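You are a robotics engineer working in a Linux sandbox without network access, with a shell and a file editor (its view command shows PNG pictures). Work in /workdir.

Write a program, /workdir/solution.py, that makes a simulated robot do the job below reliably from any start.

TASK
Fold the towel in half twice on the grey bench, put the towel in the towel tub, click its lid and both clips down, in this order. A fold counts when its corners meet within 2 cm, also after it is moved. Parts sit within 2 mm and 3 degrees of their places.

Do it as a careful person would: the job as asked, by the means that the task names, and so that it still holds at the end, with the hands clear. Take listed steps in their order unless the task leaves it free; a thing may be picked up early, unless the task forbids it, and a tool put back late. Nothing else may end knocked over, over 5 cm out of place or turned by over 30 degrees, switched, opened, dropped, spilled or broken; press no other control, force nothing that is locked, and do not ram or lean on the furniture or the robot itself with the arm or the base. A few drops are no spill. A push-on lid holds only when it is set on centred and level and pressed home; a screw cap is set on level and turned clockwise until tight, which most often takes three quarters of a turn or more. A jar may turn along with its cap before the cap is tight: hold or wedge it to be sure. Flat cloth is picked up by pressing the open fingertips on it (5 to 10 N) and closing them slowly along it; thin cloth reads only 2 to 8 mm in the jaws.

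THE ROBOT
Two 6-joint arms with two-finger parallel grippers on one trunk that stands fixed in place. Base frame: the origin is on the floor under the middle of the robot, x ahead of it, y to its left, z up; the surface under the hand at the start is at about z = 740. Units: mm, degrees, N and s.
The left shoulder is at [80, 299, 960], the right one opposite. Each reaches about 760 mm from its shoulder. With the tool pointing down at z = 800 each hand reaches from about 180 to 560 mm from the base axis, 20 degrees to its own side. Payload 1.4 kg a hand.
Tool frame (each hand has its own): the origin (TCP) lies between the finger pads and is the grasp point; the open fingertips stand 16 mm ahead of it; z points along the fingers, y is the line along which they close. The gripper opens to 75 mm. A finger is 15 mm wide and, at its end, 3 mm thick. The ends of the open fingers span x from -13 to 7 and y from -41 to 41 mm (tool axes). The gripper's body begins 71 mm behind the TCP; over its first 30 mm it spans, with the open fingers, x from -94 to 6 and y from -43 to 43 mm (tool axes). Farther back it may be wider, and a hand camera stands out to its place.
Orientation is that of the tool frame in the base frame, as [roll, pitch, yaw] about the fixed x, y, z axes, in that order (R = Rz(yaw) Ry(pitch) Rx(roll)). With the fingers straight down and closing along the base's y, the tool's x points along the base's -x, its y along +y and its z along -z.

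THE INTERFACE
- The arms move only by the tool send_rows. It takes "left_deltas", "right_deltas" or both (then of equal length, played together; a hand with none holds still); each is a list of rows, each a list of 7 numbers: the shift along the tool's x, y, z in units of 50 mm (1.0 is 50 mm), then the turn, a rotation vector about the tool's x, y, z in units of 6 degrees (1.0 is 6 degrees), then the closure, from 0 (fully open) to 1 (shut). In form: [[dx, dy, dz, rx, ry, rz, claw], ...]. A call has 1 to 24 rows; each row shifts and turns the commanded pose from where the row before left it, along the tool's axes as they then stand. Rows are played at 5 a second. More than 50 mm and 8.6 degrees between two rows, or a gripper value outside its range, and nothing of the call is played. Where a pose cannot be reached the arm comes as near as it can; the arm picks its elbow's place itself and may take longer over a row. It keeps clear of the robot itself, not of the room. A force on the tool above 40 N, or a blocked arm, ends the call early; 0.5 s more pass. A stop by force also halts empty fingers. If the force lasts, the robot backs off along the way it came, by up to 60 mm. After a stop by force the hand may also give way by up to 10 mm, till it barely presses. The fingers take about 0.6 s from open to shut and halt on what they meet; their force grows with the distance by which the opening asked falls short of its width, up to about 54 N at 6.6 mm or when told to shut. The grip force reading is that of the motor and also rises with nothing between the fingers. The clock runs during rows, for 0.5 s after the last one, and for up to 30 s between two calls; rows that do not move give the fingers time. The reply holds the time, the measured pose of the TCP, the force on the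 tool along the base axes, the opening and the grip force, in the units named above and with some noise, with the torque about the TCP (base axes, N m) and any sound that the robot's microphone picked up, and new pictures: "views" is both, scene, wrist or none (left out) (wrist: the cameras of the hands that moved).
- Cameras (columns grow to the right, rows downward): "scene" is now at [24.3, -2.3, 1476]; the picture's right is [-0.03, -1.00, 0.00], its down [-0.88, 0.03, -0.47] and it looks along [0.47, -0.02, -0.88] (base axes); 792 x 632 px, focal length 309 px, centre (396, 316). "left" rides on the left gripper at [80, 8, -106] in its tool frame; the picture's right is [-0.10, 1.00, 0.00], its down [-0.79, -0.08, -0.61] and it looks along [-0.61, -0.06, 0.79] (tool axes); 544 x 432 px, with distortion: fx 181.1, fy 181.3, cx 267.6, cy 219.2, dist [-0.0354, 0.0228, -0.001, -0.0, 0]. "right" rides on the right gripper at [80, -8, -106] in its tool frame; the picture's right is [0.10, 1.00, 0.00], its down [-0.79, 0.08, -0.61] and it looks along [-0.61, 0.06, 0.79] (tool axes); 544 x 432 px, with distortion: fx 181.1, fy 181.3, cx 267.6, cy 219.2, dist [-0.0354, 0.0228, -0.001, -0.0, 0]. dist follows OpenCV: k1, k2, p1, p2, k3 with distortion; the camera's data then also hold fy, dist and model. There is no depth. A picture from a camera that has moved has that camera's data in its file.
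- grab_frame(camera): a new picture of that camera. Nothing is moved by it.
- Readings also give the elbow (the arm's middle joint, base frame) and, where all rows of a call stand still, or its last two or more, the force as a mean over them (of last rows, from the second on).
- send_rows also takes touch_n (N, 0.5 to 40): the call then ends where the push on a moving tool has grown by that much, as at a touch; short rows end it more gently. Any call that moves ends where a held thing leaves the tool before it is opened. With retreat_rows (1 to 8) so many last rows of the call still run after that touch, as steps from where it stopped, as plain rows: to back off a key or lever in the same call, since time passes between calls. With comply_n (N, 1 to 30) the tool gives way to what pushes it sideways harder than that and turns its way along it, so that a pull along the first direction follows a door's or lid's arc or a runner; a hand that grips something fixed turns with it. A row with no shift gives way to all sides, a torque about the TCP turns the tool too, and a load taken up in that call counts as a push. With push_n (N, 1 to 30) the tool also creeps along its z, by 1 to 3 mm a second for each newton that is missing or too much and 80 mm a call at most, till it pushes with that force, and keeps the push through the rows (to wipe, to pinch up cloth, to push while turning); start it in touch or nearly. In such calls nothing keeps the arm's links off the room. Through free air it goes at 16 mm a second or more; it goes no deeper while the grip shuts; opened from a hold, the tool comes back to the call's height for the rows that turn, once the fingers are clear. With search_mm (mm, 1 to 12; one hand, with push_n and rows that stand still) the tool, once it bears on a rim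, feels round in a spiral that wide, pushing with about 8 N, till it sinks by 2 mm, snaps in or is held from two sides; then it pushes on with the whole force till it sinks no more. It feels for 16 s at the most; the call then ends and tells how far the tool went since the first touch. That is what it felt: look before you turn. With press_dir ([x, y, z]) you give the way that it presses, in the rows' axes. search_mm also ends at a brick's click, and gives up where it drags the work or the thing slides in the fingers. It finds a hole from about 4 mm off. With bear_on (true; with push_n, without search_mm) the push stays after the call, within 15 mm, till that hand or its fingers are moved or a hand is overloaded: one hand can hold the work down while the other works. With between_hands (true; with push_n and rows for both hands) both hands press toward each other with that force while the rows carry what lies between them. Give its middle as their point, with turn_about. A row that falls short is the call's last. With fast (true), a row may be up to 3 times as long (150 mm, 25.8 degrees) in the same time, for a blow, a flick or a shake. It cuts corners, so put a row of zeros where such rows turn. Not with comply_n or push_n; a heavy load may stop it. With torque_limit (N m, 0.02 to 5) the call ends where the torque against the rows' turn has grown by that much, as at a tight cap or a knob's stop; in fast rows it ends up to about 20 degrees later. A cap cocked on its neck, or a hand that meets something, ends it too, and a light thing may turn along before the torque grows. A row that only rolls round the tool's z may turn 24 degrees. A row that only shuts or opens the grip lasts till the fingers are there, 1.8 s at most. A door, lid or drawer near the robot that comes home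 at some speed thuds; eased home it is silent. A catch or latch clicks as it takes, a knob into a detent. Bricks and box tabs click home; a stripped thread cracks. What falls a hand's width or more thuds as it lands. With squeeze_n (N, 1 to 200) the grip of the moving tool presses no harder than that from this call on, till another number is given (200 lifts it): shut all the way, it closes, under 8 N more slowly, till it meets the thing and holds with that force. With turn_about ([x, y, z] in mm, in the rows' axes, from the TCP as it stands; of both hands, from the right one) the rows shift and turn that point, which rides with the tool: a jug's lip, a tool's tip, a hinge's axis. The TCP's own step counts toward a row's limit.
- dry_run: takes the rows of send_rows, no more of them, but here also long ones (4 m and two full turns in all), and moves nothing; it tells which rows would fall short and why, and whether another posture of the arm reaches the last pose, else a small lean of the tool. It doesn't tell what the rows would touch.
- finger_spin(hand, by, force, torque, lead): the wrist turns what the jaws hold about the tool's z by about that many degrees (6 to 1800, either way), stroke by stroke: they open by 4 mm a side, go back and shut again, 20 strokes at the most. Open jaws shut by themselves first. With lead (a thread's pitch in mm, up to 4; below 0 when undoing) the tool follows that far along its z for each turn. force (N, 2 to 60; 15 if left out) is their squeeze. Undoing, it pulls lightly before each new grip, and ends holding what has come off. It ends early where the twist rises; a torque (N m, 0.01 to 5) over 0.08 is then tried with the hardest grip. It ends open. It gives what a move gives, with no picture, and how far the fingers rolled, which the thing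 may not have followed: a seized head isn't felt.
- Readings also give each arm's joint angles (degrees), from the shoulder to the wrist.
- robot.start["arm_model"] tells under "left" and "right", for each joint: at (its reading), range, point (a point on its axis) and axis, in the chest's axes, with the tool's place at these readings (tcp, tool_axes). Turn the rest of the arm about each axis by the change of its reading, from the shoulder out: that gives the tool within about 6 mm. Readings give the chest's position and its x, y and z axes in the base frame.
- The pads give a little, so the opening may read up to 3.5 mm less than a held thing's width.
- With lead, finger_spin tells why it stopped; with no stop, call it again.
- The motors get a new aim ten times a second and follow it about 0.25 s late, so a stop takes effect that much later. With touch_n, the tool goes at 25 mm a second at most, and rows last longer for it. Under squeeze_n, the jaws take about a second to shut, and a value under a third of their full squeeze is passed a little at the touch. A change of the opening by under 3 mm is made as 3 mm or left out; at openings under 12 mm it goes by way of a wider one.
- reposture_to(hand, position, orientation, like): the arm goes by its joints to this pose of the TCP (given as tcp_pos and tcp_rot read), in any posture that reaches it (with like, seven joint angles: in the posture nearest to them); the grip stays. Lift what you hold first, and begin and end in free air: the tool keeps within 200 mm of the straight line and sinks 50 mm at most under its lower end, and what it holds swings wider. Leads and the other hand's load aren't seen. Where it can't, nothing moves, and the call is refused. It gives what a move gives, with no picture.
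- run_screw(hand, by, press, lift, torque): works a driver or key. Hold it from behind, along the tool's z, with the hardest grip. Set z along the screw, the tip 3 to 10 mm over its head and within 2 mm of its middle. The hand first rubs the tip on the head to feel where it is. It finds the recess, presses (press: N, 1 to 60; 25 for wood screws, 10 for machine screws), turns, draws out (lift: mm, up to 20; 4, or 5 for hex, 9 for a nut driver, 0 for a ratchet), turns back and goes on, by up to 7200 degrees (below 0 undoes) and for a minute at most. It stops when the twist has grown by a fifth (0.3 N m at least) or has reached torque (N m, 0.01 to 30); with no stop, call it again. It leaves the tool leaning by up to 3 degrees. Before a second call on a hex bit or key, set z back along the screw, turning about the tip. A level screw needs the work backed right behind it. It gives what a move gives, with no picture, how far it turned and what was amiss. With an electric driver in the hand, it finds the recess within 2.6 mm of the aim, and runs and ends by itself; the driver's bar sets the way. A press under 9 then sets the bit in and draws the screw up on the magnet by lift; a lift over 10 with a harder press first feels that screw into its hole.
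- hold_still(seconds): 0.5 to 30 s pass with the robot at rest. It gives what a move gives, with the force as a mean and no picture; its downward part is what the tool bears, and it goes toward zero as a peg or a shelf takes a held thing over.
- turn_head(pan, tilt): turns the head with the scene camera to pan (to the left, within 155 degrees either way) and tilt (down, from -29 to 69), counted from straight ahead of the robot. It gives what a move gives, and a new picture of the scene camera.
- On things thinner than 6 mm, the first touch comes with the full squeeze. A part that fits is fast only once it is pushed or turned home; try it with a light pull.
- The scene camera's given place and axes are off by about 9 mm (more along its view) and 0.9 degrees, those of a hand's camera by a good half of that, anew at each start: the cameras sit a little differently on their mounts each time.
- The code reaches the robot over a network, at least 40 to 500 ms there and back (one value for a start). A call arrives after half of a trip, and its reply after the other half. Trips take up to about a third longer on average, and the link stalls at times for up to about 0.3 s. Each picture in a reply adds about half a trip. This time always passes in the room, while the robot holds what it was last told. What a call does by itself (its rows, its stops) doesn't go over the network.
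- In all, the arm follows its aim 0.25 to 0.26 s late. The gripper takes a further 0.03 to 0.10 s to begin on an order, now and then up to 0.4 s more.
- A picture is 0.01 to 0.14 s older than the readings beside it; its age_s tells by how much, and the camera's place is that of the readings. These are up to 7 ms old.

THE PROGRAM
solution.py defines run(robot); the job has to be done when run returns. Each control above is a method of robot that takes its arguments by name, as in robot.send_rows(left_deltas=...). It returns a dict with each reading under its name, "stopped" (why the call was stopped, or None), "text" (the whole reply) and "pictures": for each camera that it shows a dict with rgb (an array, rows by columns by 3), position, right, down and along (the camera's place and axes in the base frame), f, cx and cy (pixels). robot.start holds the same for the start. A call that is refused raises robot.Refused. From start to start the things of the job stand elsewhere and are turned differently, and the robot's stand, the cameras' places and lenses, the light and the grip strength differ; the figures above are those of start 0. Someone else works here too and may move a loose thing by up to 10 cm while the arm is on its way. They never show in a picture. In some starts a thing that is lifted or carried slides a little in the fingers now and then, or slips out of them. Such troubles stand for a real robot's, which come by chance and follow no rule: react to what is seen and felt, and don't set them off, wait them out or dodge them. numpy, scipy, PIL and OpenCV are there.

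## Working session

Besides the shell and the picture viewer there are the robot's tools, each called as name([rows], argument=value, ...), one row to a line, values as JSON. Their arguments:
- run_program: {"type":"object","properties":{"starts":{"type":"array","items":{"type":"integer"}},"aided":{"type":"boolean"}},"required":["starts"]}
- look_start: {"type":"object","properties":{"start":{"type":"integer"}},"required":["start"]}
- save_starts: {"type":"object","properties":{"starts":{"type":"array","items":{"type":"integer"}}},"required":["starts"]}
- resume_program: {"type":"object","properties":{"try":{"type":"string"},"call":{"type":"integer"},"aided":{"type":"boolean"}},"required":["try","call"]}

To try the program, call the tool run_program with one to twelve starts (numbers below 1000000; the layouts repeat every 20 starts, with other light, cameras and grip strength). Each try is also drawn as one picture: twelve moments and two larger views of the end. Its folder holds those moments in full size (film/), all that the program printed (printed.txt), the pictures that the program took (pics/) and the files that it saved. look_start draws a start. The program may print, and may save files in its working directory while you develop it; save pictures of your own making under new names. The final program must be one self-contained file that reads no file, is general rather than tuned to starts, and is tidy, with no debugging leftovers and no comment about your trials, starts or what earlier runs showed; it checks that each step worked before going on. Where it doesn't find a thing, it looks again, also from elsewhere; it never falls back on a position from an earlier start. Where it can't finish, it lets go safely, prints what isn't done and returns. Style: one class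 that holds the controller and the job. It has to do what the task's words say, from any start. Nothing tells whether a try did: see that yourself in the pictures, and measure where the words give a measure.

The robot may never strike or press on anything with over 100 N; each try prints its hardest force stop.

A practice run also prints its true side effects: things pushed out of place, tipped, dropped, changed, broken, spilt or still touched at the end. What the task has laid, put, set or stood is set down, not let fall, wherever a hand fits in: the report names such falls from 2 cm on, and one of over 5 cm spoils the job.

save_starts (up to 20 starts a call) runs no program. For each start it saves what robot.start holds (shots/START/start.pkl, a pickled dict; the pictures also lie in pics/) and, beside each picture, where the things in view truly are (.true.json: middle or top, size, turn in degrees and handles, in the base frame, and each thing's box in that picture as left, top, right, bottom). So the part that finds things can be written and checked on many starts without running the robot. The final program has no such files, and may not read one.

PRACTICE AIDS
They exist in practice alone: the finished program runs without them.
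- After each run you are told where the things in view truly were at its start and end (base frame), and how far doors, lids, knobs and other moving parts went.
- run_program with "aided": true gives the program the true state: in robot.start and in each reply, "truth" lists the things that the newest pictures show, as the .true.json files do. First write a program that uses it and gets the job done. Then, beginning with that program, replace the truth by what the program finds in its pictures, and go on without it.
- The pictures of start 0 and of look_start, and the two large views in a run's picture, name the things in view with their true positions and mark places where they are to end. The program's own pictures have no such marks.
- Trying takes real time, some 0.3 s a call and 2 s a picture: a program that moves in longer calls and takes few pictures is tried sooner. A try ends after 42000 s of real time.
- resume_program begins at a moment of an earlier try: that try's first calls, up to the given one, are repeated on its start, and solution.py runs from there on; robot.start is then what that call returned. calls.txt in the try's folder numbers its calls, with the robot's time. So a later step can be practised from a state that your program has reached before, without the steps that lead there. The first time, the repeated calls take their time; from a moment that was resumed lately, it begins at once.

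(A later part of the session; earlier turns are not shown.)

```bash
cd /workdir/dev; sed -n 1,520p core.py
```

```text
"""Fold the towel twice, put it in its tub, and close the tub's lid and both clips."""
import re

import cv2
import numpy as np
from scipy import ndimage
from scipy.linalg import block_diag
from scipy.spatial.transform import Rotation

HANDS = ("left", "right")
SIDE = {"left": 1, "right": -1}
X, Y, Z = np.eye(3)
DOWN = np.diag([-1.0, 1.0, -1.0])
NO_FORCE = np.zeros(3)

# The robot. Lengths are in mm, angles in degrees, forces in N.
JOINTS = [0, 1, 3, 4, 5, 6]
STIFFNESS = np.array([80, 80, 80, 10, 10, 10]) * 1000 * np.pi / 180
LEAST_BEND = (-180, -180, 34, -180, 10, -180)
WRIST_TURN = 114.0
TIP = 16.0
FULL_OPENING = 75.0
EMPTY = 0.8
NEAREST = 295.0
CAMERA_MOUNT = {"left": (79.53, 7.81, -105.61), "right": (79.56, -7.79, -106.62)}
# Edges of the left gripper that its camera sees: the jaw they ride on, and their ends (tool frame, open).
GRIPPER_EDGES = np.array([
    (-1, 6.4, -44.4, -10.8, 6.4, -62.2, -54.0), (-1, -8.0, -37.4, 12.0, -53.7, -39.9, -39.5),
    (-1, 6.2, -40.4, 12.9, 6.2, -43.7, -5.5), (-1, -1.9, -62.2, -62.0, -36.4, -62.4, -61.8),
    (1, 6.2, 43.0, -7.1, 6.0, 59.1, -45.8), (1, -4.9, 37.3, 15.6, -45.5, 39.3, -30.1),
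    (1, 6.1, 40.8, 11.7, 6.1, 44.4, -8.8), (1, 4.7, 61.7, -50.8, 4.2, 62.2, -64.6),
    (1, 6.9, 24.9, -64.0, 6.8, 6.5, -64.0), (0, -0.7, -17.9, -70.4, -0.9, 0.0, -70.4),
    (0, -22.7, -36.9, -85.7, -44.8, -36.9, -85.7), (0, -28.5, 36.8, -85.8, -70.0, 37.0, -85.6)])

# The things of the job.
BENCH = 740.0
BENCH_THICKNESS = 29.0
PALEST = {"green": 0.55, "blue": 1.0}
TOWEL = (295.0, 358.0)
LID_SIZE = (234.0, 218.0, 16.0)
LID_PROFILE = ((0, 2), (0, 10), (1, 12), (3, 13))
HANDLE_GRIP = 21.0
CLIP_PIVOT = (119.0, 10.0)
CLIP_END = (154.0, 35.0)
SEAT = 49.0
TUB_RIM = (223.0, 207.0, 11.5)
TUB_WALL = 3.0
TUB_HEIGHT = 58.0

# How the towel is handled.
TOWEL_REACH = 410.0
PINCH_INSETS = (39.0, 24.0)
PINCH_OPENING = 39.0
PINCH_SKEW = 10.0  # makes up for the way the towel's halves shear apart as they hang
PINCH_FORCE = 8.0
PLEAT = 1.5
SLIDE_FORCE = 4.0
PACKET_LENGTH = 175.0
HEM_SQUEEZE = 8
RAISED_CORNER = 6.0  # the held half's corner stands up, and so seems this much farther from the camera
LAYER_CREEP = 6.0  # the upper half is laid so much short, as it creeps out when the towel is laid in the tub
# By the number of layers: how far the hems overhang the bench, how far ahead of their middle they are gripped,
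# and what the jaws may then read.
OVERHANG = {2: 17.5, 4: 19.5}
HEM_GRIP = {2: -10.0, 4: 17.0}
THICKNESS = {2: (2.4, 5.0), 4: (3.85, 7.5)}

# What is estimated from the pictures, with how far each figure may be off before any is seen.
ARM_DOUBT = (1.0, 1.5, 2.0, 2.0, 1.5, 2.5, 0.5, 0.5, 0.5, 0.5)
DOUBTS = {"scene": (10, 10, 14, 1, 1, 1), "left": ARM_DOUBT, "right": ARM_DOUBT,
          "lid": (40, 40, 0.1, 0.05, 0.05, 8), "tub": (40, 40, 8)}
JOINT_PLAY = 0.2


def unit(v):
    v = np.asarray(v, float)
    return v / (np.linalg.norm(v, axis=-1, keepdims=True) + 1e-12)


def turned(vector):
    """The rotation matrix of a rotation vector in degrees."""
    return cv2.Rodrigues(np.radians(np.asarray(vector, float)))[0]


def turn_of(matrix):
    """The rotation vector, in degrees, of a rotation matrix."""
    return np.degrees(Rotation.from_matrix(matrix).as_rotvec())


def heading(v):
    return np.degrees(np.arctan2(v[1], v[0]))


def toward(angle):
    return np.array([np.cos(np.radians(angle)), np.sin(np.radians(angle)), 0.0])


def wrapped(angle, period):
    return (angle + period / 2) % period - period / 2


def facing(yaw=0.0, tilt=0.0, roll=0.0):
    """Fingers down, swung forward by tilt and to the left by roll, with the whole hand turned by yaw."""
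    return turned(Z * yaw) @ turned(X * roll) @ turned(Y * -tilt) @ DOWN


def over(point, height):
    return np.array([point[0], point[1], BENCH + height])


def rounded_rectangle(length, width, radius, per_side=24):
    """Points round a rounded rectangle, and their outward normals."""
    points, normals = [], []
    for k in range(4):
        a, b = (length, width) if k % 2 == 0 else (width, length)
        quarter = turned(Z * 90 * k)
        for t in np.linspace(-1, 1, per_side):
            points.append(quarter @ [a / 2, t * (b / 2 - radius), 0])
            normals.append(quarter @ X)
        for angle in (18, 36, 54, 72):
            points.append(quarter @ ([a / 2 - radius, b / 2 - radius, 0] + radius * toward(angle)))
            normals.append(quarter @ toward(angle))
    return np.array(points), np.array(normals)


def project(cam, points):
    local = (np.asarray(points, float) - cam["p"]) @ cam["R"]
    depth = np.maximum(local[..., 2], 1.0)
    x, y = local[..., 0] / depth, local[..., 1] / depth
    k1, k2, p1, p2, _ = cam["D"]
    r = x * x + y * y
    gain = 1 + k1 * r + k2 * r * r
    u = x * gain + 2 * p1 * x * y + p2 * (r + 2 * x * x)
    v = y * gain + p1 * (r + 2 * y * y) + 2 * p2 * x * y
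    return np.stack([u, v], -1) * np.diag(cam["K"])[:2] + cam["K"][:2, 2]


def on_plane(cam, pixels, z):
    """Where the rays through these pixels meet the level plane at z."""
    flat = cv2.undistortPointsIter(np.asarray(pixels, float).reshape(-1, 1, 2), cam["K"], cam["D"],
                                   None, None, (3, 30, 1e-6)).reshape(-1, 2)
    rays = np.c_[flat, np.ones(len(flat))] @ cam["R"].T
    return cam["p"] + rays * ((z - cam["p"][2]) / np.minimum(rays[:, 2], -0.01))[:, None]


def sample(image, pixels):
    if image.ndim == 3:
        return np.stack([sample(image[..., k], pixels) for k in range(3)], -1)
    return ndimage.map_coordinates(image, [pixels[..., 1], pixels[..., 0]], order=1, mode="nearest")


def in_picture(cam, pixels, margin=4):
    size = np.array(cam["image"].shape[1::-1])
    return ((pixels > margin) & (pixels < size - 1 - margin)).all(-1)


def colour_cast(rgb):
    """The colour that a camera gives to grey, from a picture that shows mostly bench, walls and floor."""
    some = rgb[::3, ::3].reshape(-1, 3).astype(np.float32)
    some = some[(some.mean(1) > 30) & (some.max(1) < 250)]
    return np.median(some / some.mean(1, keepdims=True), 0)


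def white_balanced(rgb, cast):
    """The picture with its grey parts made neutral and brought to a brightness of about 128."""
    image, burnt = np.float32(rgb / cast), rgb >= 250
    some = image[::3, ::3][~burnt[::3, ::3].any(2)]
    grey = some[(some.mean(1) > 60) & (np.ptp(some, axis=1) < 0.25 * some.mean(1))]
    if len(grey) > 100:
        image *= 128 / np.median(grey) / np.median(grey / grey.mean(1, keepdims=True), 0)
    return np.where(burnt, image.max(2, keepdims=True), image)


def tint(colours, name):
    """How much of the named colour each pixel has; over 1 where it plainly has it."""
    r, g, b = np.moveaxis(colours + 4, -1, 0)
    if name == "green":
        return np.minimum((g / r - 1) / 0.2, (g / b - 1) / 0.1)
    if name == "blue":
        return np.minimum(np.minimum((b / r - 1) / 0.4, (b / g - 1) / 0.2), (b - r) / 18)
    return np.minimum(np.minimum((g / b - 1) / 0.4, (g / r - 0.6) / 0.08), r / g)


def patches(view, colour):
    """The pixels round each sizeable patch of this colour, anticlockwise, the largest patch first.

    Cloth seen at a slant is pale, so less of the colour will do where there is no more of it nearby."""
    strength = tint(cv2.GaussianBlur(view["image"], (0, 0), 0.8), colour)
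    mask = np.uint8(strength > np.clip(cv2.dilate(strength, np.ones((7, 7))) / 2, PALEST[colour], 1))
    mask = cv2.morphologyEx(mask, cv2.MORPH_OPEN, np.ones((3, 3), np.uint8))
    found = sorted(cv2.findContours(mask, cv2.RETR_EXTERNAL, cv2.CHAIN_APPROX_NONE)[0], key=cv2.contourArea)[::-1]
    return [patch[:, 0] for patch in found if cv2.contourArea(patch) > max(150, cv2.contourArea(found[0]) / 12)]


def area(outline):
    return cv2.contourArea(np.float32(outline[:, :2]))


def extent(outline, origin, yaw, lane):
    """How far an outline reaches from the origin, backward and forward along yaw, within a lane this wide."""
    local = (outline - origin) @ turned(Z * yaw)
    inside = local[np.abs(local[:, 1]) < lane / 2, 0]
    return (inside.min(), inside.max()) if len(inside) else (np.nan, np.nan)


def corners_of(outline, yaw):
    """The near right, far right, far left and near left corner of an outline, looking along yaw."""
    return outline[(outline @ np.transpose([toward(yaw + a) for a in (-135, -45, 45, 135)])).argmax(0)]


def box_round(outline):
    """The middle, the turn, and the two sizes of the smallest rectangle round an outline."""
    turn = wrapped(cv2.minAreaRect(np.float32(outline[:, :2]))[2], 90)
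    local = outline @ turned(Z * turn)
    return turned(Z * turn) @ (local.min(0) + local.max(0)) / 2, turn, np.ptp(local, axis=0)[:2]


def peak(strength, offsets, border):
    """The offset of each row's highest value, between samples, and that value (0 where it is no peak)."""
    j = strength[:, border:-border].argmax(1) + border
    before, top, after = (strength[np.arange(len(j)), j + k] for k in (-1, 0, 1))
    shift = np.clip(0.5 * (before - after) / (before - 2 * top + after - 1e-9), -1, 1)
    return offsets[j] + shift * (offsets[1] - offsets[0]), top * (top >= np.maximum(before, after))


def across(cam, points, tangents):
    """The pixels of points on an outline that runs anticlockwise, and its outward normals in the picture."""
    pixels = project(cam, points)
    along = unit(project(cam, points + tangents) - pixels)
    return pixels, along[:, ::-1] * [-1, 1]


def colour_edges(cam, pixels, normals, reach, colour):
    """Where, along each normal, the colour gives way to the grey of bench, wall or tub."""
    offsets = np.arange(-reach - 3, reach + 3.1, 0.5)
    strips = sample(cam["image"], pixels[:, None] + normals[:, None] * offsets[:, None])
    chroma = strips @ {"blue": (-1, 0, 1), "green": (-0.6, 1, -0.4), "yellow": (0.5, 0.5, -1)}[colour]
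    offset, strength = peak(-ndimage.gaussian_filter1d(chroma, 1.6, axis=1, order=1), offsets, 6)
    found = pixels + normals * offset[:, None]
    inner, outer = sample(cam["image"], found - 3 * normals), sample(cam["image"], found + 3.5 * normals)
    grey = (np.ptp(outer, axis=1) < 0.2 * outer.mean(1)) & (outer.mean(1) > 60)
    return found, (strength > 0) & (tint(inner, colour) > PALEST[colour]) & grey & in_picture(cam, found)


def pale_rims(cam, pixels, normals, reach, widths):
    """Where, along each normal, a pale line of about this width in pixels stands out.

    Close by, one of its edges will do, since it merges with a brightly lit floor or bench behind it."""
    offsets = np.arange(-reach - 2, reach + 2.1, 0.5)
    grey = cv2.GaussianBlur(cam["image"].min(2), (0, 0), 0.6)

    def shades(offsets):
        flank = widths[:, None] / 2 + 1.5
        return [sample(grey, pixels[:, None] + normals[:, None] * (offsets + k * flank)[..., None]) for k in (-1, 0, 1)]

    before, middle, after = shades(offsets)
    line, strength = peak(ndimage.gaussian_filter1d(middle - np.maximum(before, after), 1, axis=1), offsets, 4)
    merged = np.maximum(before, after) > 0.9 * np.median(middle.max(1))
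    edge, slope = peak(np.abs(ndimage.gaussian_filter1d(middle, 1, axis=1, order=1)) * merged, offsets, 2)
    before, _, after = shades(edge[:, None])
    beside_edge = edge + np.sign(after - before)[:, 0] * (widths / 2 + 0.2)
    found = pixels + normals * np.where(strength > 4, line, beside_edge)[:, None]
    return found, ((strength > 4) | (slope > 3) & (reach < 5)) & (sample(grey, found) > 90) & in_picture(cam, found)


def robust_step(misses, x, active, prior, information, tolerance):
    """One linearised, outlier-proof least-squares step; gives the new x, its information, and the misses."""
    r = misses(x)
    slopes = np.zeros((len(r), len(x)))
    for k in active:
        slopes[:, k] = (misses(x + 1e-3 * (np.arange(len(x)) == k)) - r) / 1e-3
    step = np.zeros(len(x))
    for width in tolerance * np.array([8, 4, 2, 1.5, 1, 1, 1]):
        weighted = slopes.T / (1 + ((r + slopes @ step) / width) ** 2) ** 2
        total = weighted @ slopes + information
        step = -np.linalg.solve(total, weighted @ r + information @ (x - prior))
    return x + step, total, r + slopes @ step


class TowelPacker:
    """The controller and the job. Poses are those of the fingertips, where they truly are."""

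    def __init__(self, robot):
        self.robot = robot
        self.reply = robot.start
        chest = np.array(robot.start["chest position"], float)
        self.arms = {}
        for hand in HANDS:
            model = robot.start["arm_model"][hand]
            axes = turned(turn_of(np.array(model["tool_axes"]).T))
            self.arms[hand] = dict(
                at=np.array(model["at"])[JOINTS], range=np.array(model["range"])[JOINTS],
                points=np.array(model["point"])[JOINTS] + chest, axes=unit(model["axis"])[JOINTS],
                tip=model["tcp"] + chest + TIP * axes[:, 2], R=axes)
        ends = np.cumsum([len(d) for d in DOUBTS.values()])
        self.slots = {name: np.arange(end - len(DOUBTS[name]), end) for name, end in zip(DOUBTS, ends)}
        self.state = np.zeros(ends[-1])
        self.covariance = np.diag(np.concatenate(list(DOUBTS.values())) ** 2.0)
        self.casts = {name: colour_cast(picture["rgb"]) for name, picture in robot.start["pictures"].items()}
        self.mounts, self.sent, self.aim = {}, {}, {}
        self.heard = ""
        self.tracing = self.bench = self.homes = self.grip = self.held = None
        self.sides, self.slack, self.insets, self.layers = {}, {}, dict.fromkeys(HANDS, PINCH_INSETS[0]), 1
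        self.hems = self.hem_tilt = self.drape = None
        for hand in HANDS:
            self.take_over(hand, robot.start[hand + "_opening"])

    # ---- Kinematics ----

    def forward(self, hand, q):
        """The fingertips' pose at these joint angles, with each joint's point and axis."""
        arm = self.arms[hand]
        R, shift, points, axes = np.eye(3), np.zeros(3), [], []
        for point, axis, angle in zip(arm["points"], arm["axes"], q - arm["at"]):
            points.append(R @ point + shift)
            axes.append(R @ axis)
            R = R @ turned(axis * angle)
            shift = points[-1] - R @ point
        return R @ arm["tip"] + shift, R @ arm["R"], np.array(points), np.array(axes)

    def inverse(self, hand, p, R, q):
        """The joint angles near q that give this pose, and by how much they miss it; the lean gives way first."""
        low, high = np.maximum(self.arms[hand]["range"][:, 0] + 3, LEAST_BEND), self.arms[hand]["range"][:, 1] - 3
        for _ in range(40):
            now, axes_now, points, axes = self.forward(hand, q)
            miss = np.r_[p - now, 70 * np.radians(turn_of(R @ axes_now.T))]
            slopes = np.vstack([np.cross(axes, now - points).T, 70 * axes.T])
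            for _ in range(2):
                step = np.degrees(np.linalg.solve(slopes.T @ slopes + 9 * np.eye(6), slopes.T @ miss))
                slopes[:, ((q <= low) & (step < 0)) | ((q >= high) & (step > 0))] = 0
            if np.abs(step).max() < 0.005:
                break
            q = np.clip(q + step * min(1, 20 / np.abs(step).max()), low, high)
        return q, np.linalg.norm(miss)

    def read_pose(self, hand):
        R = Rotation.from_euler("xyz", self.reply[hand + "_tcp_rot"], degrees=True).as_matrix()
        return self.reply[hand + "_tcp_pos"] + TIP * R[:, 2], R

    def joints(self, hand):
        return self.inverse(hand, *self.read_pose(hand), np.array(self.reply[hand + "_joint angles"])[JOINTS])[0]

    def joint_errors(self, hand, q, state):
        """True joint angles less the read ones: an offset each, and a sag under the arm's weight."""
        tip, R, points, axes = self.forward(hand, q)
        levers = -np.cross(axes, tip - R @ [40, 0, 120] - points)[1:5, 2] / [300, 300, 100, 100]
        figures = state[self.slots[hand]]
        return figures[:6] + np.r_[0, figures[6:] * levers, 0]

    def pose(self, hand):
        q = self.joints(hand)
        return self.forward(hand, q + self.joint_errors(hand, q, self.state))[:2]

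    # ---- Motion ----

    def take_over(self, hand, opening, force=NO_FORCE):
        """Go on from where the hand is, as the robot does at the start and where a call is cut short."""
        p, R = self.pose(hand)
        aim = self.aim[hand] = dict(p=p, R=R, opening=opening, force=force)
        self.sent[hand] = self.order(hand, aim, self.joints(hand))[0] if force.any() else self.read_pose(hand)

    def order(self, hand, aim, q):
        """The pose to ask for so that the soft arm stands at the aim and pushes with the aim's force."""
        q, _ = self.inverse(hand, aim["p"], aim["R"], q)
        tip, _, points, axes = self.forward(hand, q)
        wound = np.cross(axes, tip - points) @ aim["force"] / STIFFNESS
        return self.forward(hand, q - self.joint_errors(hand, q, self.state) + wound)[:2], q

    def move(self, step=30.0, turn=7.0, hold=0, squeeze=None, **paths):
        """Lead the named hands through their waypoints; what a waypoint leaves out stays.

        Gives False where a hand loses what it holds on the way, or presses too hard."""
        paths = {hand: path if isinstance(path, list) else [path] for hand, path in paths.items()}
        aims = [{hand: self.aim[hand] for hand in paths}]
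        for k in range(max(map(len, paths.values()))):
            old = aims[-1]
            new = {hand: {**old[hand], **path[min(k, len(path) - 1)]} for hand, path in paths.items()}
            turns = {hand: turn_of(new[hand]["R"] @ old[hand]["R"].T) for hand in paths}
            count = int(np.ceil(max(max(np.linalg.norm(new[h]["p"] - old[h]["p"]) / step,
                                        np.linalg.norm(new[h]["force"] - old[h]["force"]) / 2.0,
                                        np.linalg.norm(turns[h]) / turn, 1) for h in paths) - 1e-6))
            for t in np.arange(1, count + 1) / count:
                aims.append({h: {key: turned(turns[h] * t) @ value if key == "R" else value + (new[h][key] - value) * t
                                 for key, value in old[h].items()} for h in paths})
        aims = aims[1:] + aims[-1:] * hold
        while aims:
            played = self.play(aims[:24], dict(squeeze_n=squeeze) if squeeze else {})
            if "left the tool" in self.reply["text"]:
                if min(map(self.opening, paths)) < EMPTY:
                    return False
            elif self.reply["stopped"]:
                if any(aim["force"].any() for aim in aims[played - 1].values()):
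                    return False
                raise RuntimeError(f"the arm was stopped: {self.reply['stopped']}")
            aims = aims[played:] or aims[-1:] * bool(self.reply["stopped"])
        return True

    def play(self, aims, options):
        """Send one call's worth of aims. Gives how many of them were played."""
        rows = {}
        for hand in aims[0]:
            q, rows[hand + "_deltas"] = self.joints(hand), []
            p, R = self.sent[hand]
            for aim in aims:
                (to_p, to_R), q = self.order(hand, aim[hand], q)
                shift, turn = R.T @ (to_p - TIP * to_R[:, 2] - p) + TIP * Z, turn_of(R.T @ to_R)
                part = 1 / max(1, np.linalg.norm(shift) / 49.5, np.linalg.norm(turn) / 8.5)
                claw = np.clip(1 - aim[hand]["opening"] / FULL_OPENING, 0, 1)
                rows[hand + "_deltas"].append(np.r_[shift * part / 50, turn * part / 6, claw].tolist())
                tcp, R = p + R @ (shift * part - TIP * Z), R @ turned(turn * part)
                p = tcp + TIP * R[:, 2]
            self.sent[hand], self.aim[hand] = (p, R), aims[-1][hand]
        self.reply = self.robot.send_rows(**rows, **options)
        self.heard += " ".join(re.findall(r"heard.*", self.reply["text"]))
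        cut = re.search(r"(?:stopped in|out of reach.*?) row (\d+)", self.reply["text"])
        played, stopped = max(1, int(cut[1])) if cut else len(aims), self.reply["stopped"]
        if stopped:
            self.sent = {hand: self.read_pose(hand) for hand in HANDS}
        if cut or stopped:
            for hand, aim in aims[played - 1].items():
                self.take_over(hand, self.aim[hand]["opening"], NO_FORCE if stopped else aim["force"])
        return played

    def opening(self, hand):
        return self.reply[hand + "_opening"]

    def swing(self, hand, p):
        return heading(p - self.arms[hand]["points"][0])

    def reaches(self, hand, p, R):
        q, miss = self.inverse(hand, p, R, np.array([0, 30, 80, 60, 90, 0.0]))
        return miss < 0.5 and q[2] > 46 and abs(q[3]) < 78 and 15 < q[4] < 165 and abs(q[5]) < WRIST_TURN

    def attitude(self, hand, points, yaw, tilt=0, roll=0):
        """The hand's axes, tilted as little more than asked as it takes to reach all these points."""
        for more in range(0, 60, 3):
            R = facing(yaw, tilt + more, roll)
            if all(self.reaches(hand, p, R) for p in points):
                return R
        raise RuntimeError(f"the {hand} hand cannot reach {np.round(points[0])}")

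    def waypoint(self, hand, p, yaw, tilt=0, roll=0):
        return dict(p=p, R=self.attitude(hand, [p], yaw, tilt, roll), force=NO_FORCE)

    def travel(self, **goals):
        """Go to these waypoints over everything that stands on the bench, and come to rest.

        A hand that ends far off has lost count in a call that was cut short, and goes on from where it is."""
        paths = {}
        for hand, goal in goals.items():
            start = self.aim[hand]["p"]
            level = max(start[2], goal["p"][2], BENCH + min(130, np.linalg.norm(goal["p"] - start)))
            paths[hand] = [dict(p=np.r_[start[:2], min(level, BENCH + 130)] if start[2] < BENCH + 130 else start),
                           {**goal, "p": np.r_[goal["p"][:2], min(level, goal["p"][2] + 70)]}, goal]
        self.move(45, 8, hold=2, **paths)
        for hand, goal in goals.items():
            if np.linalg.norm(self.read_pose(hand)[0] - self.sent[hand][0]) > 8:
                self.sent[hand] = self.read_pose(hand)
                self.move(hold=3, **{hand: goal})

    def park(self, *hands):
        self.travel(**{hand: dict(p=np.array([260, 560 * SIDE[hand], 980.0]), R=facing(50 * SIDE[hand]))
                       for hand in hands})

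    def release(self, *hands, opening=FULL_OPENING, lift=80):
        """Stop pressing, open the jaws, and rise."""
        self.move(25, hold=1, **{hand: [dict(force=NO_FORCE), dict(opening=opening), {},
                                        dict(p=self.aim[hand]["p"] + Z * lift)] for hand in hands})

    # ---- Cameras ----

    def view(self, name, picture=None):
        """A picture of the named camera, a new one unless it is given, with what is needed to place it."""
        picture = picture or self.robot.grab_frame(camera=name)["pictures"][name]
        K = np.array([[picture["f"], 0, picture["cx"]], [0, picture.get("fy", picture["f"]), picture["cy"]], [0, 0, 1]])
        R = turned(turn_of(np.array([picture["right"], picture["down"], picture["along"]]).T))
        view = dict(name=name, K=K, D=np.array(picture.get("dist", [0] * 5), float), R=R,
                    p=np.array(picture["position"], float), image=white_balanced(picture["rgb"], self.casts[name]))
        if name in HANDS:
            view.update(q=self.joints(name), play=np.zeros(6))
            if name not in self.mounts:
                self.find_mount(view)
        return view

    def camera(self, view, state=None):
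        """The view, placed where its camera truly was."""
        state = np.r_[self.state, view.get("play", np.zeros(6))] if state is None else state
        name = view["name"]
        if name == "scene":
            error = state[self.slots[name]]
            return {**view, "p": view["p"] + view["R"] @ error[:3], "R": view["R"] @ turned(error[3:])}
        p, R = self.forward(name, view["q"] + self.joint_errors(name, view["q"], state) + state[-6:])[:2]
        return {**view, "p": p + R @ self.mounts[name][0], "R": R @ self.mounts[name][1]}

    def find_mount(self, view):
        """Find how a hand's camera sits on it from the edges of the gripper in its picture."""
        hand = view["name"]
        R, p = self.read_pose(hand)[1].T @ view["R"], np.array(CAMERA_MOUNT[hand])
        jaws = GRIPPER_EDGES[:, :1] * Y * (self.reply[hand + "_opening"] - FULL_OPENING) / 2
        mirror = (1, 1, 1) if hand == "left" else (1, -1, 1)
        first, last = (GRIPPER_EDGES[:, 1:4] + jaws) * mirror, (GRIPPER_EDGES[:, 4:] + jaws) * mirror
        points, tangents = np.linspace(first, last, 7).reshape(-1, 3), np.tile(unit(last - first), (7, 1))
        image = np.sqrt(view["image"] * 255)

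        def placed(x):
            return {**view, "p": p + x[:3], "R": turned(x[3:]) @ R}

        normals = across(placed(np.zeros(6)), points, tangents)[1]
        down, right = np.gradient(cv2.GaussianBlur(image, (0, 0), 1.5), axis=(0, 1))
        shifts = np.stack(np.meshgrid(*[np.arange(-14.4, 14.5, 1.2)] * 3), -1).reshape(-1, 3)
        pixels = np.rint(project(placed(np.zeros(6)), points - shifts[:, None])).astype(int)
        u, v = np.moveaxis(np.clip(pixels, 0, np.array(image.shape[1::-1]) - 1), -1, 0)
        contrast = np.linalg.norm(right[v, u] * normals[:, :1] + down[v, u] * normals[:, 1:], axis=-1)
        x = np.r_[shifts[np.minimum(contrast, 15).sum(1).argmax()], 0, 0, 0]
        for reach in (4, 3, 2, 1.5):
            pixels, normals = across(placed(x), points, tangents)
            offsets = np.arange(-reach - 2, reach + 2.1, 0.5)
            strips = sample(image, pixels[:, None] + normals[:, None] * offsets[:, None])
            slope = np.linalg.norm(ndimage.gaussian_filter1d(strips, 1.6, axis=1, order=1), axis=-1)
            offset, strength = peak(slope, offsets, 4)
```

```bash
cd /workdir/dev; sed -n 520,620p core.py; sed -n 1,330p job.py
```

```text
            offset, strength = peak(slope, offsets, 4)
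            plain = strength > 3
            x = robust_step(lambda x: (((project(placed(x), points) - pixels) * normals).sum(1) - offset)[plain] * 2,
                            x, range(6), 0, np.diag(np.array([4, 4, 4, 0.35, 0.35, 0.35]) ** -2.0), reach)[0]
        self.mounts[hand] = (placed(x)["p"] - TIP * Z, placed(x)["R"])

    def outlines(self, view, colour, height):
        """The outlines of the patches of this colour, laid on the plane so high over the bench."""
        return [on_plane(self.camera(view), patch, BENCH + height) for patch in patches(view, colour)]

    # ---- The estimate of cameras, arms and things ----

    def suppose(self, name, value, doubt=None):
        """Forget what was known of a thing, and start again from a rough place."""
        slot = self.slots[name]
        self.state[slot] = value
        self.covariance[slot, :] = self.covariance[:, slot] = 0
        self.covariance[slot, slot] = np.square(doubt or DOUBTS[name])

    def lid_pose(self, state=None):
        """The middle of the lid's underside, and its axes, of which x runs from clip to clip."""
        x, y, height, roll, pitch, yaw = (self.state if state is None else state)[self.slots["lid"]]
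        return over((x, y), height), turned((roll, pitch, 0)) @ turned(Z * yaw)

    def lid_edges(self, cam, state, reach):
        ring, outward = rounded_rectangle(*LID_SIZE)
        rings = np.array([ring - outward * inset + Z * height for inset, height in LID_PROFILE])
        p, R = self.lid_pose(state)
        normals = across(cam, rings[0] @ R.T + p, np.cross(Z, outward) @ R.T)[1]
        outermost = (project(cam, rings @ R.T + p) * normals).sum(2).argmax(0)
        local = rings[outermost, np.arange(len(ring))]

        def model(state):
            p, R = self.lid_pose(state)
            return local @ R.T + p

        return model, normals, *colour_edges(cam, project(cam, model(state)), normals, reach, "blue"), 1.0

    def tub_pose(self, state=None):
        """The middle of the tub's rim, and its axes, of which x runs from catch to catch."""
        x, y, yaw = (self.state if state is None else state)[self.slots["tub"]]
        return over((x, y), TUB_HEIGHT), turned(Z * yaw)

    def tub_edges(self, cam, state, reach):
        ring, outward = rounded_rectangle(*TUB_RIM)

        def model(state, local=ring):
            p, R = self.tub_pose(state)
            return local @ R.T + p

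        pixels, normals = across(cam, model(state), np.cross(Z, outward) @ self.tub_pose(state)[1].T)
        widths = np.abs(((project(cam, model(state, ring + TUB_WALL * outward)) - pixels) * normals).sum(1))
        return model, normals, *pale_rims(cam, pixels, normals, reach, widths), 1.0

    def towel_edges(self, cam, state, reach):
        view, traced, normals = self.tracing

        def model(state, pixels=traced):
            return on_plane(self.camera(view, state), pixels, BENCH + 1.5)

        pixels, normals = across(cam, model(state), model(state, traced + normals[:, ::-1] * [1, -1]) - model(state))
        return model, normals, *colour_edges(cam, pixels, normals, reach, "green"), 3.0

    def refine(self, view, things, reaches, enough=0.2):
        """Fit the things' outlines to a picture. Where enough of one fits, learn from it; gives that share, or 0."""
        prior = np.r_[self.state, np.zeros(6)]
        information = block_diag(np.linalg.inv(self.covariance), np.eye(6) / JOINT_PLAY ** 2)
        active = np.concatenate([slot for name, slot in self.slots.items() if name in ("scene", view["name"], *things)]
                                + [len(self.state) + np.arange(6)])
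        state = prior
        for reach in reaches:
            cam, parts = self.camera(view, state), []
            for name in things:
                model, normals, found, good, roughness = getattr(self, name + "_edges")(cam, state, reach)
                points = model(state)
                per_mm = np.linalg.norm([((project(cam, points + axis) - project(cam, points)) * normals).sum(1)
                                         for axis in (X, Y, Z)], axis=0)
                parts.append((model, good, found[good], (normals / np.hypot(1.0, roughness * per_mm)[:, None])[good]))

            def misses(state):
                cam = self.camera(view, state)
                return np.concatenate([((project(cam, model(state)[good]) - found) * scaled).sum(1)
                                       for model, good, found, scaled in parts])

            state, total, rest = robust_step(misses, state, active, prior, information, max(reach / 4, 0.8))
        rests = np.split(rest, np.cumsum([part[1].sum() for part in parts]))
        share = max((np.abs(r) < 0.7).sum() / len(part[1]) for r, part in zip(rests, parts))
        if share < enough:
            return 0
        self.state, view["play"] = state[:-6], state[-6:]
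        self.covariance = np.linalg.inv(total)[:-6, :-6]
        return share

    # ---- Finding things ----

    def spot_lid(self, view, height, doubt=None):
        """Take the lid's rough place from its blue outline, and its turn from its yellow clips.

        The robot's trunk may hide its near part, so it is measured from its far edge."""
        outlines = self.outlines(view, "blue", height + 10)
        if not outlines or not 0.25 < area(outlines[0]) / (LID_SIZE[0] * LID_SIZE[1]) < 1.4:
            return False
        centre, yaw, (depth, _) = box_round(outlines[0])
        centre = (centre + toward(yaw) * min(0, depth - LID_SIZE[1]) / 2)[:2]
        cam, yellow = self.camera(view), tint(view["image"], "yellow").clip(0, 1)
        clips = np.array([(side * x, y, 0) for side in (-1, 1) for x in range(110, 155, 4) for y in (-20, 0, 20)])
        yaw = max((yaw, yaw + 90), key=lambda a: sample(
            yellow, project(cam, clips @ turned(Z * a).T + over(centre, height + 12))).sum())
        self.suppose("lid", (*centre, height, 0, 0, yaw), doubt)
        return True

    def find_lid(self, view, height=0.0):
        return self.spot_lid(view, height) and self.refine(view, ("lid",), (5, 3, 2, 2))

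    def find_closed_lid(self, view):
        return self.find_lid(view, SEAT)

    def find_fallen_lid(self, view):
        """Find the lid at any height and lean, as on the tub's rim."""
        return (self.spot_lid(view, TUB_HEIGHT / 2, (40, 40, 30, 15, 15, 15))
                and self.refine(view, ("lid",), (12, 8, 6, 4, 3, 2, 2), 0.35))

    def find_tub(self, view):
        """Find the white tub by its thin pale rim, with a darker wall below it, away from the lid and the towel."""
        cell, half = 2.5, 64
        grey = cv2.GaussianBlur(view["image"].min(2), (0, 0), 0.6)
        soft = cv2.GaussianBlur(view["image"], (0, 0), 0.8)
        clear = cv2.dilate(np.maximum(tint(soft, "blue"), tint(soft, "green")), np.ones((7, 7))) < 1
        palest = np.clip((grey / cv2.dilate(grey + 1, np.ones((11, 11))) - 0.8) / 0.12, 0, 1) * (grey > 90) * clear
        thin = np.clip(grey - cv2.GaussianBlur(grey, (0, 0), 1.6), 0, 8) * palest
        grid = np.stack(np.broadcast_arrays(*np.ogrid[150:1000:cell, -450:750:cell], BENCH + TUB_HEIGHT), -1)
        rim, wall = project(self.camera(view), [grid, grid - Z * 20])
        darker = 1 - sample(grey, wall) / (sample(grey, rim) + 1)
        plan = np.float32(sample(thin, rim) * np.clip(0.5 + 10 * darker, 0, 1))
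        best, place = 1.2, None
        for yaw in np.arange(-45, 135, 2.0):
            ring = (rounded_rectangle(*TUB_RIM)[0] @ turned(Z * yaw).T)[:, 1::-1] / cell + half
            blank = np.zeros((2 * half + 1,) * 2, np.uint8)
            shape = cv2.polylines(blank, [np.int32(ring * 16)], True, 255, 1, cv2.LINE_AA, 4)
            shape = shape.astype(np.float32) / float(shape.sum())
            _, score, _, (j, i) = cv2.minMaxLoc(cv2.filter2D(plan, -1, shape - cv2.GaussianBlur(shape, (0, 0), 3)))
            if score > best:
                best, place = score, np.r_[grid[i, j, :2], yaw]
        if place is None:
            return False
        self.suppose("tub", place)
        return self.refine(view, ("tub",), (3, 2, 1.5), 0.58)

    def find_towel(self, view):
        """Keep the towel's outline in this picture, also as a landmark for the hands' cameras."""
        found = patches(view, "green")
        if not found:
            return False
        outline = ndimage.gaussian_filter1d(found[0].astype(float), 3, axis=0, mode="wrap")
        chosen = np.linspace(1, len(outline) - 2, 90).astype(int)
        normals = unit(outline[chosen + 1] - outline[chosen - 1])[:, ::-1] * [-1, 1]
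        pixels, good = colour_edges(view, outline[chosen], normals, 2, "green")
        self.tracing = view, pixels[good], normals[good]
        return good.sum() > 10

    def look_for(self, *things):
        """Find these things with the head's camera, turning the head where one is not seen."""
        ahead = np.array(self.robot.start["head pan, tilt"], float)
        for k, turn in enumerate(((0, 0), (20, -8), (-20, -8), (0, 6), (0, -16))):
            if k:
                pan, tilt = np.clip(ahead + turn, (-150, 0), (150, 68)).tolist()
                self.reply = self.robot.turn_head(pan=pan, tilt=tilt)
            view = self.view("scene")
            things = [name for name in things if not getattr(self, "find_" + name)(view)]
            if not things:
                return
        raise RuntimeError("cannot find the " + " or the ".join(things))

    def find_bench_end(self, view, near, reach, yaws):
        """Find the bench's right end, within reach of a point on its top, as a long line where the picture darkens."""
        cam, offsets = self.camera(view), np.arange(-10.0, reach)
        soft = cv2.GaussianBlur(view["image"], (0, 0), 0.7)
        shade, bare = np.log(soft.min(2) + 10), np.float32(cv2.dilate(tint(soft, "green"), np.ones((7, 7))) < 1)
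        best, bench = 0.06, None
        for yaw in yaws:
            grid = near + np.arange(-150, 200, 5)[:, None, None] * toward(yaw) + offsets[:, None] * toward(yaw - 90)
            pixels = project(cam, grid)
            drop = -ndimage.gaussian_filter1d(sample(shade, pixels), 1.2, axis=1, order=1)
            votes = np.sqrt(drop.clip(0)) * sample(bare, pixels) * in_picture(cam, pixels)
            (offset,), (strength,) = peak(votes.mean(0, keepdims=True), offsets, 3)
            if strength > best:
                beyond = max(0, (cam["p"] - near) @ toward(yaw - 90) - offset)
                side_face = beyond * BENCH_THICKNESS / (cam["p"][2] - BENCH)
                best, bench = strength, (near + toward(yaw - 90) * (offset - side_face), yaw)
        self.bench = bench or self.bench
        return bench is not None

    def spot(self, x, inset, height=0.0):
        """The point so far ahead of the robot and so far in from the bench's right end."""
        end, yaw = self.bench
        return over(end + toward(yaw) * (x - end[0]) + toward(yaw + 90) * inset, height)

    def place_of(self, points):
        """The reverse of spot."""
        end, yaw = self.bench
        return (points - end) @ turned(Z * yaw) + X * end[0]

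    def near_limit(self):
        """How near to the robot the fingertips may work; the bench reaches at least as near as the lid does."""
        return max(NEAREST, self.homes["lid"][0][0] - LID_SIZE[1] / 2)

    def lid_outline(self):
        """The places on the bench of the corners of the lid and of its open clips."""
        lid, R = self.lid_pose()
        corners = [(a * x, b * y, 0) for a in (-1, 1) for b in (-1, 1)
                   for x, y in (CLIP_END, np.array(LID_SIZE[:2]) / 2)]
        return self.place_of(corners @ R.T + lid)

    def see_towel(self, view, height=2.0):
        """All of the towel's outline that a picture shows; the fingertips' place where it shows none."""
        return np.concatenate(self.outlines(view, "green", height) or [[over(view["p"], height)]])

    def see_side(self, view, height=2.0):
        """The two corners of the towel on the camera's side of a hand, first the one toward the hand's y."""
        return corners_of(self.see_towel(view, height), heading(self.pose(view["name"])[1][:, 0]))[1:3]

    def survey(self):
        """Find everything, and learn how the cameras and the arms are off from seeing it three ways."""
        first_views = [self.view(hand, self.robot.start["pictures"][hand]) for hand in HANDS]
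        self.park(*HANDS)
        self.look_for("lid", "tub", "towel")
        for view in first_views:
            self.refine(view, ("lid", "towel"), (40, 25, 15, 8, 4, 2), 0.1)
        self.homes = dict(lid=self.lid_pose(), tub=self.tub_pose())

    # ---- The towel ----

    def press(self, **points):
        """Press the open fingertips on the cloth at these points."""
        self.move(15, **{hand: [dict(force=NO_FORCE), dict(p=over(self.aim[hand]["p"], 13)), dict(p=p + Z * 12),
                                dict(p=p + Z * 5), dict(p=p), dict(force=-Z * PINCH_FORCE)]
                         for hand, p in points.items()})

    def pinch(self, *hands):
        """Close the pressing fingertips in small steps, and from rest at the last, so that the cloth is not jerked."""
        widest = self.aim[hands[0]]["opening"]
        steps = np.linspace(widest, 0, int(widest / 3.3), endpoint=False)[1:]
        self.move(**{hand: [dict(p=self.aim[hand]["p"] + Z * 0.6 * (1 - k % 2), opening=opening)
                            for k, opening in enumerate([*steps, steps[-1], steps[-1], 0])] for hand in hands})

    def pinch_place(self, hand):
        """Where on the towel's midline this hand pinches, and the midline's heading from there."""
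        middle = self.sides[hand].mean(0)
        inward = heading(np.mean(list(self.sides.values()), (0, 1)) - middle)
        return over(middle + toward(inward) * self.insets[hand], 1), inward

    def hover(self, **rolls):
        """Bring these hands over their sides of the towel, so rolled. Gives their views."""
        goals = {}
        for hand, roll in rolls.items():
            p, inward = self.pinch_place(hand)
            yaw = min(inward + PINCH_SKEW, self.swing(hand, p) + WRIST_TURN - 2)
            goals[hand] = dict(self.waypoint(hand, p + Z * 50, yaw, 0, roll), opening=PINCH_OPENING)
        self.travel(**goals)
        return {hand: self.view(hand) for hand in rolls}

    def keep_side(self, view):
        """Keep the corners on a hand's side of the towel, and how much of its length lies in wrinkles there."""
        corners = self.sides[view["name"]] = self.see_side(view)
        along = heading(corners[0] - corners[1])
        back, forth = extent(self.see_towel(view), corners.mean(0) - toward(along + 90) * PINCH_INSETS[0], along, 12)
        self.slack[view["name"]] = TOWEL[0] - np.fmax(forth - back, np.linalg.norm(corners[0] - corners[1]))

    def see_sides(self, **rolls):
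        for view in self.hover(**rolls).values():
            self.keep_side(view)

    def approach_towel(self):
        """Bring the hands over the open towel, set their cameras by its outline, and find the bench's end."""
        for _ in range(3):
            corners = corners_of(self.see_towel(self.tracing[0]), 0)
            self.sides = {"right": corners[:2], "left": corners[2:]}
            if area(corners) > 0.75 * TOWEL[0] * TOWEL[1]:
                views = self.hover(left=0, right=0)
                if all(self.refine(view, ("towel",), (25, 15, 8, 4, 2), 0.15) for view in views.values()):
                    for view in views.values():
                        self.keep_side(view)
                    near, yaws = over(self.sides["right"].mean(0), 0), np.arange(-10, 10.1, 0.25)
                    if any(self.find_bench_end(view, near, 180, yaws) for view in (views["right"], self.tracing[0])):
                        return
            self.park(*HANDS)
            self.look_for("towel")
        raise RuntimeError("the towel does not lie open near the bench's end")

    def drag_towel(self, hand, p, shift):
        """Drag the open towel under the fingertips from p by this shift, while the other hand makes room."""
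        place, inward = self.pinch_place(hand)
        above = place + Z * 70
        R = self.attitude(hand, [above, p + Z * 70, p + shift + Z * 30], inward + 90 * SIDE[hand])
        paths = {other: dict(p=self.aim[other]["p"] + (-30, 140 * SIDE[other], 60)) for other in HANDS}
        paths[hand] = [dict(p=above, R=R, opening=FULL_OPENING), dict(p=p + Z * 70)]
        self.move(40, 8, hold=1, **paths)
        self.move(12, **{hand: [dict(p=p + Z * 10), dict(p=p), dict(force=-Z * 3),
                                dict(force=unit(shift) * 2.5 - Z * 3), dict(p=p + shift),
                                dict(force=NO_FORCE), dict(p=p + shift + Z * 30)]})
        self.move(40, **{hand: dict(p=above)})

    def draw_near(self):
        """Drag the towel by its near hem where it lies too far off."""
        near, far = np.mean([self.sides["right"], self.sides["left"][::-1]], 0)
        p = over(near + unit(far - near) * 25, 1)
        stroke = min((near[0] + far[0]) / 2 - TOWEL_REACH, p[0] - self.near_limit())
        if stroke > 30:
            self.drag_towel("right", p - Y * 20, -X * stroke)
            self.sides = {hand: side - X * (stroke - 12) for hand, side in self.sides.items()}
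            self.see_sides(left=0, right=0)

    def can_drag(self, hand, p):
        """Whether the hand reaches this point on the bench, with the arm clear of the robot's trunk."""
        return p[0] > NEAREST - 5 and abs(self.swing(hand, p)) < 58 and self.reaches(hand, p + Z * 70, facing(0, 40))

    def smooth(self, side):
        """Draw the wrinkles out of one side of the towel by dragging its far or its near hem outward.

        The towel trails toward that side, so the left one is steered clear of the lid and the tub."""
        (middle, inward), slack = self.pinch_place(side), self.slack[side]
        ahead, middle = toward(inward + 90 * SIDE[side]), middle + toward(inward) * 70
        for hand in sorted(HANDS, key=lambda hand: hand != side):
            for outward in (ahead, -ahead) if middle[0] < TOWEL_REACH + 20 else (-ahead, ahead):
                p, shift = middle + outward * ((TOWEL[0] - slack) / 2 - 25), outward * min(slack + 18, 50)
                if self.can_drag(hand, p + shift):
                    self.drag_towel(hand, p, shift + toward(inward) * 8 * (side == "left"))
                    self.sides[side] += outward * 20
                    return
        raise RuntimeError(f"cannot reach the hems to smooth the towel's {side} side")

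    def see_pinch(self, hand):
        """How long the towel is where the fingertips stand, how far along the hand's y its middle lies from them,
        and how deep a notch its side has there."""
        tip, view = self.pose(hand)[0], self.view(hand)
        height = tip[2] - BENCH - 1
        corners, outline = self.see_side(view, height), self.see_towel(view, height)
        along = heading(corners[0] - corners[1])
        back, forth = extent(outline, tip, along, 12)
        lanes, outward = tip + toward(along) * np.arange(-20, 21, 2)[:, None], toward(along + 90)
        hem = np.array([p + outward * extent(outline, p, along + 90, 4)[1] for p in lanes])
        hem = hem[np.isfinite(hem[:, 0])]
        behind_clip = tint(sample(view["image"], project(self.camera(view), hem + outward * 5)), "yellow") > 0.5
        return forth - back, (back + forth) / 2, max((corners.mean(0) - hem[~behind_clip]) @ outward, default=0)

    def press_midline(self, *hands):
        """Press the fingertips on the towel's midline, and set them down anew where they are seen to be off it."""
        points = {hand: self.pinch_place(hand)[0] for hand in hands}
        for _ in range(4):
            if points:
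                self.press(**points)
                seen = {hand: self.see_pinch(hand) for hand in points}
                points = {hand: over(points[hand] + self.aim[hand]["R"][:, 1] * np.clip(off, -20, 20), 1)
                          for hand, (length, off, _) in seen.items() if abs(off) > 1.2 and abs(length - TOWEL[0]) < 35}

    def pinch_midline(self):
        """Pinch up the towel half way along its left and its right side, in pleats that run straight to the hem.

        A hand that gathers too much of one half has dragged it with the lower fingertip: it is rolled the other way.
        A pleat that draws a notch into the hem would form again, so it is pinched anew farther in or out."""
        rolls, free = dict(left=-0.6, right=0.0), list(HANDS)
        for attempt in range(8):
            for _ in range(3):
                side = max(free, key=self.slack.get)
                if self.slack[side] > 9:
                    for hand in set(HANDS) - set(free):
                        self.release(hand, opening=55, lift=50)
                        free.append(hand)
                    self.smooth(side)
                    self.see_sides(**rolls)
            self.press_midline(*free)
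            self.pinch(*free)
            for hand in list(free):
                length, off, notch = self.see_pinch(hand)
                rolls[hand] -= np.clip(np.nan_to_num(off) / 7, -1.1, 1.1) * 0.8 ** attempt
                if self.opening(hand) > PLEAT and length > TOWEL[0] - PINCH_OPENING - 4 and abs(off) < 4 + attempt / 4:
                    if notch < 15 + attempt:
                        free.remove(hand)
                    else:
                        self.insets[hand] = sum(PINCH_INSETS) - self.insets[hand]
            if not free:
                return
            self.release(*free, opening=55, lift=50)
            self.see_sides(**{hand: rolls[hand] for hand in free})
        raise RuntimeError("cannot pinch up the middle of the towel")

    def first_fold(self):
        """Lift the towel by its midline, so that its halves hang together, and lay it down as a strip."""
        self.approach_towel()
        self.draw_near()
        self.pinch_midline()
        tips = {hand: self.place_of(self.pose(hand)[0]) for hand in HANDS}
        insets = {"right": self.insets["right"] + 1.5 - OVERHANG[2]}
        insets["left"] = insets["right"] + np.linalg.norm(tips["left"] - tips["right"])
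        start = self.near_limit()

        def at(hand, x, height, inset=None):
            p = self.spot(x, insets[hand] if inset is None else inset, height)
            return self.waypoint(hand, p, self.bench[1] - 90 * SIDE[hand])

        self.move(20, hold=1, **{hand: [dict(force=NO_FORCE), at(hand, x, 90, inset), at(hand, x - 25, 150, inset),
                                        at(hand, start, 155)] for hand, (x, inset, _) in tips.items()})
        descent = (15, 133), (65, 108), (163, 10), (173, 8)
        self.move(14, **{hand: [at(hand, start + x, height) for x, height in descent] for hand in HANDS})
        self.move(15, hold=1, **{hand: [dict(opening=30), {}, at(hand, start + 203, 14), at(hand, start + 203, 60)]
                                 for hand in HANDS})
        self.layers, self.hems = 2, (np.array([start + 110, -OVERHANG[2], 0]), 0)
        self.park("left")
        self.see_folded()

    def see_folded(self):
        """Check the folded towel's size, and keep the place and turn of its hems. Gives the place of its middle."""
        hems, expected = self.hems
        x, inset, _ = hems + toward(expected + 90) * 50
        lookout = self.waypoint("right", self.spot(x + 25, inset, 110), self.bench[1])
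        self.travel(right=dict(lookout, opening=FULL_OPENING))
        view = self.view("right")
        self.find_bench_end(view, self.spot(x, 4), 20, [self.bench[1]])
        middle, turn, size = box_round(self.place_of(self.see_towel(view, 1.5 * self.layers)))
        turn = expected + 45 + wrapped(turn + 90 * (size[0] > size[1]) - expected - 45, 180)
        width, length = sorted(size)
        stagger = 0 if self.layers == 2 else length - PACKET_LENGTH
```

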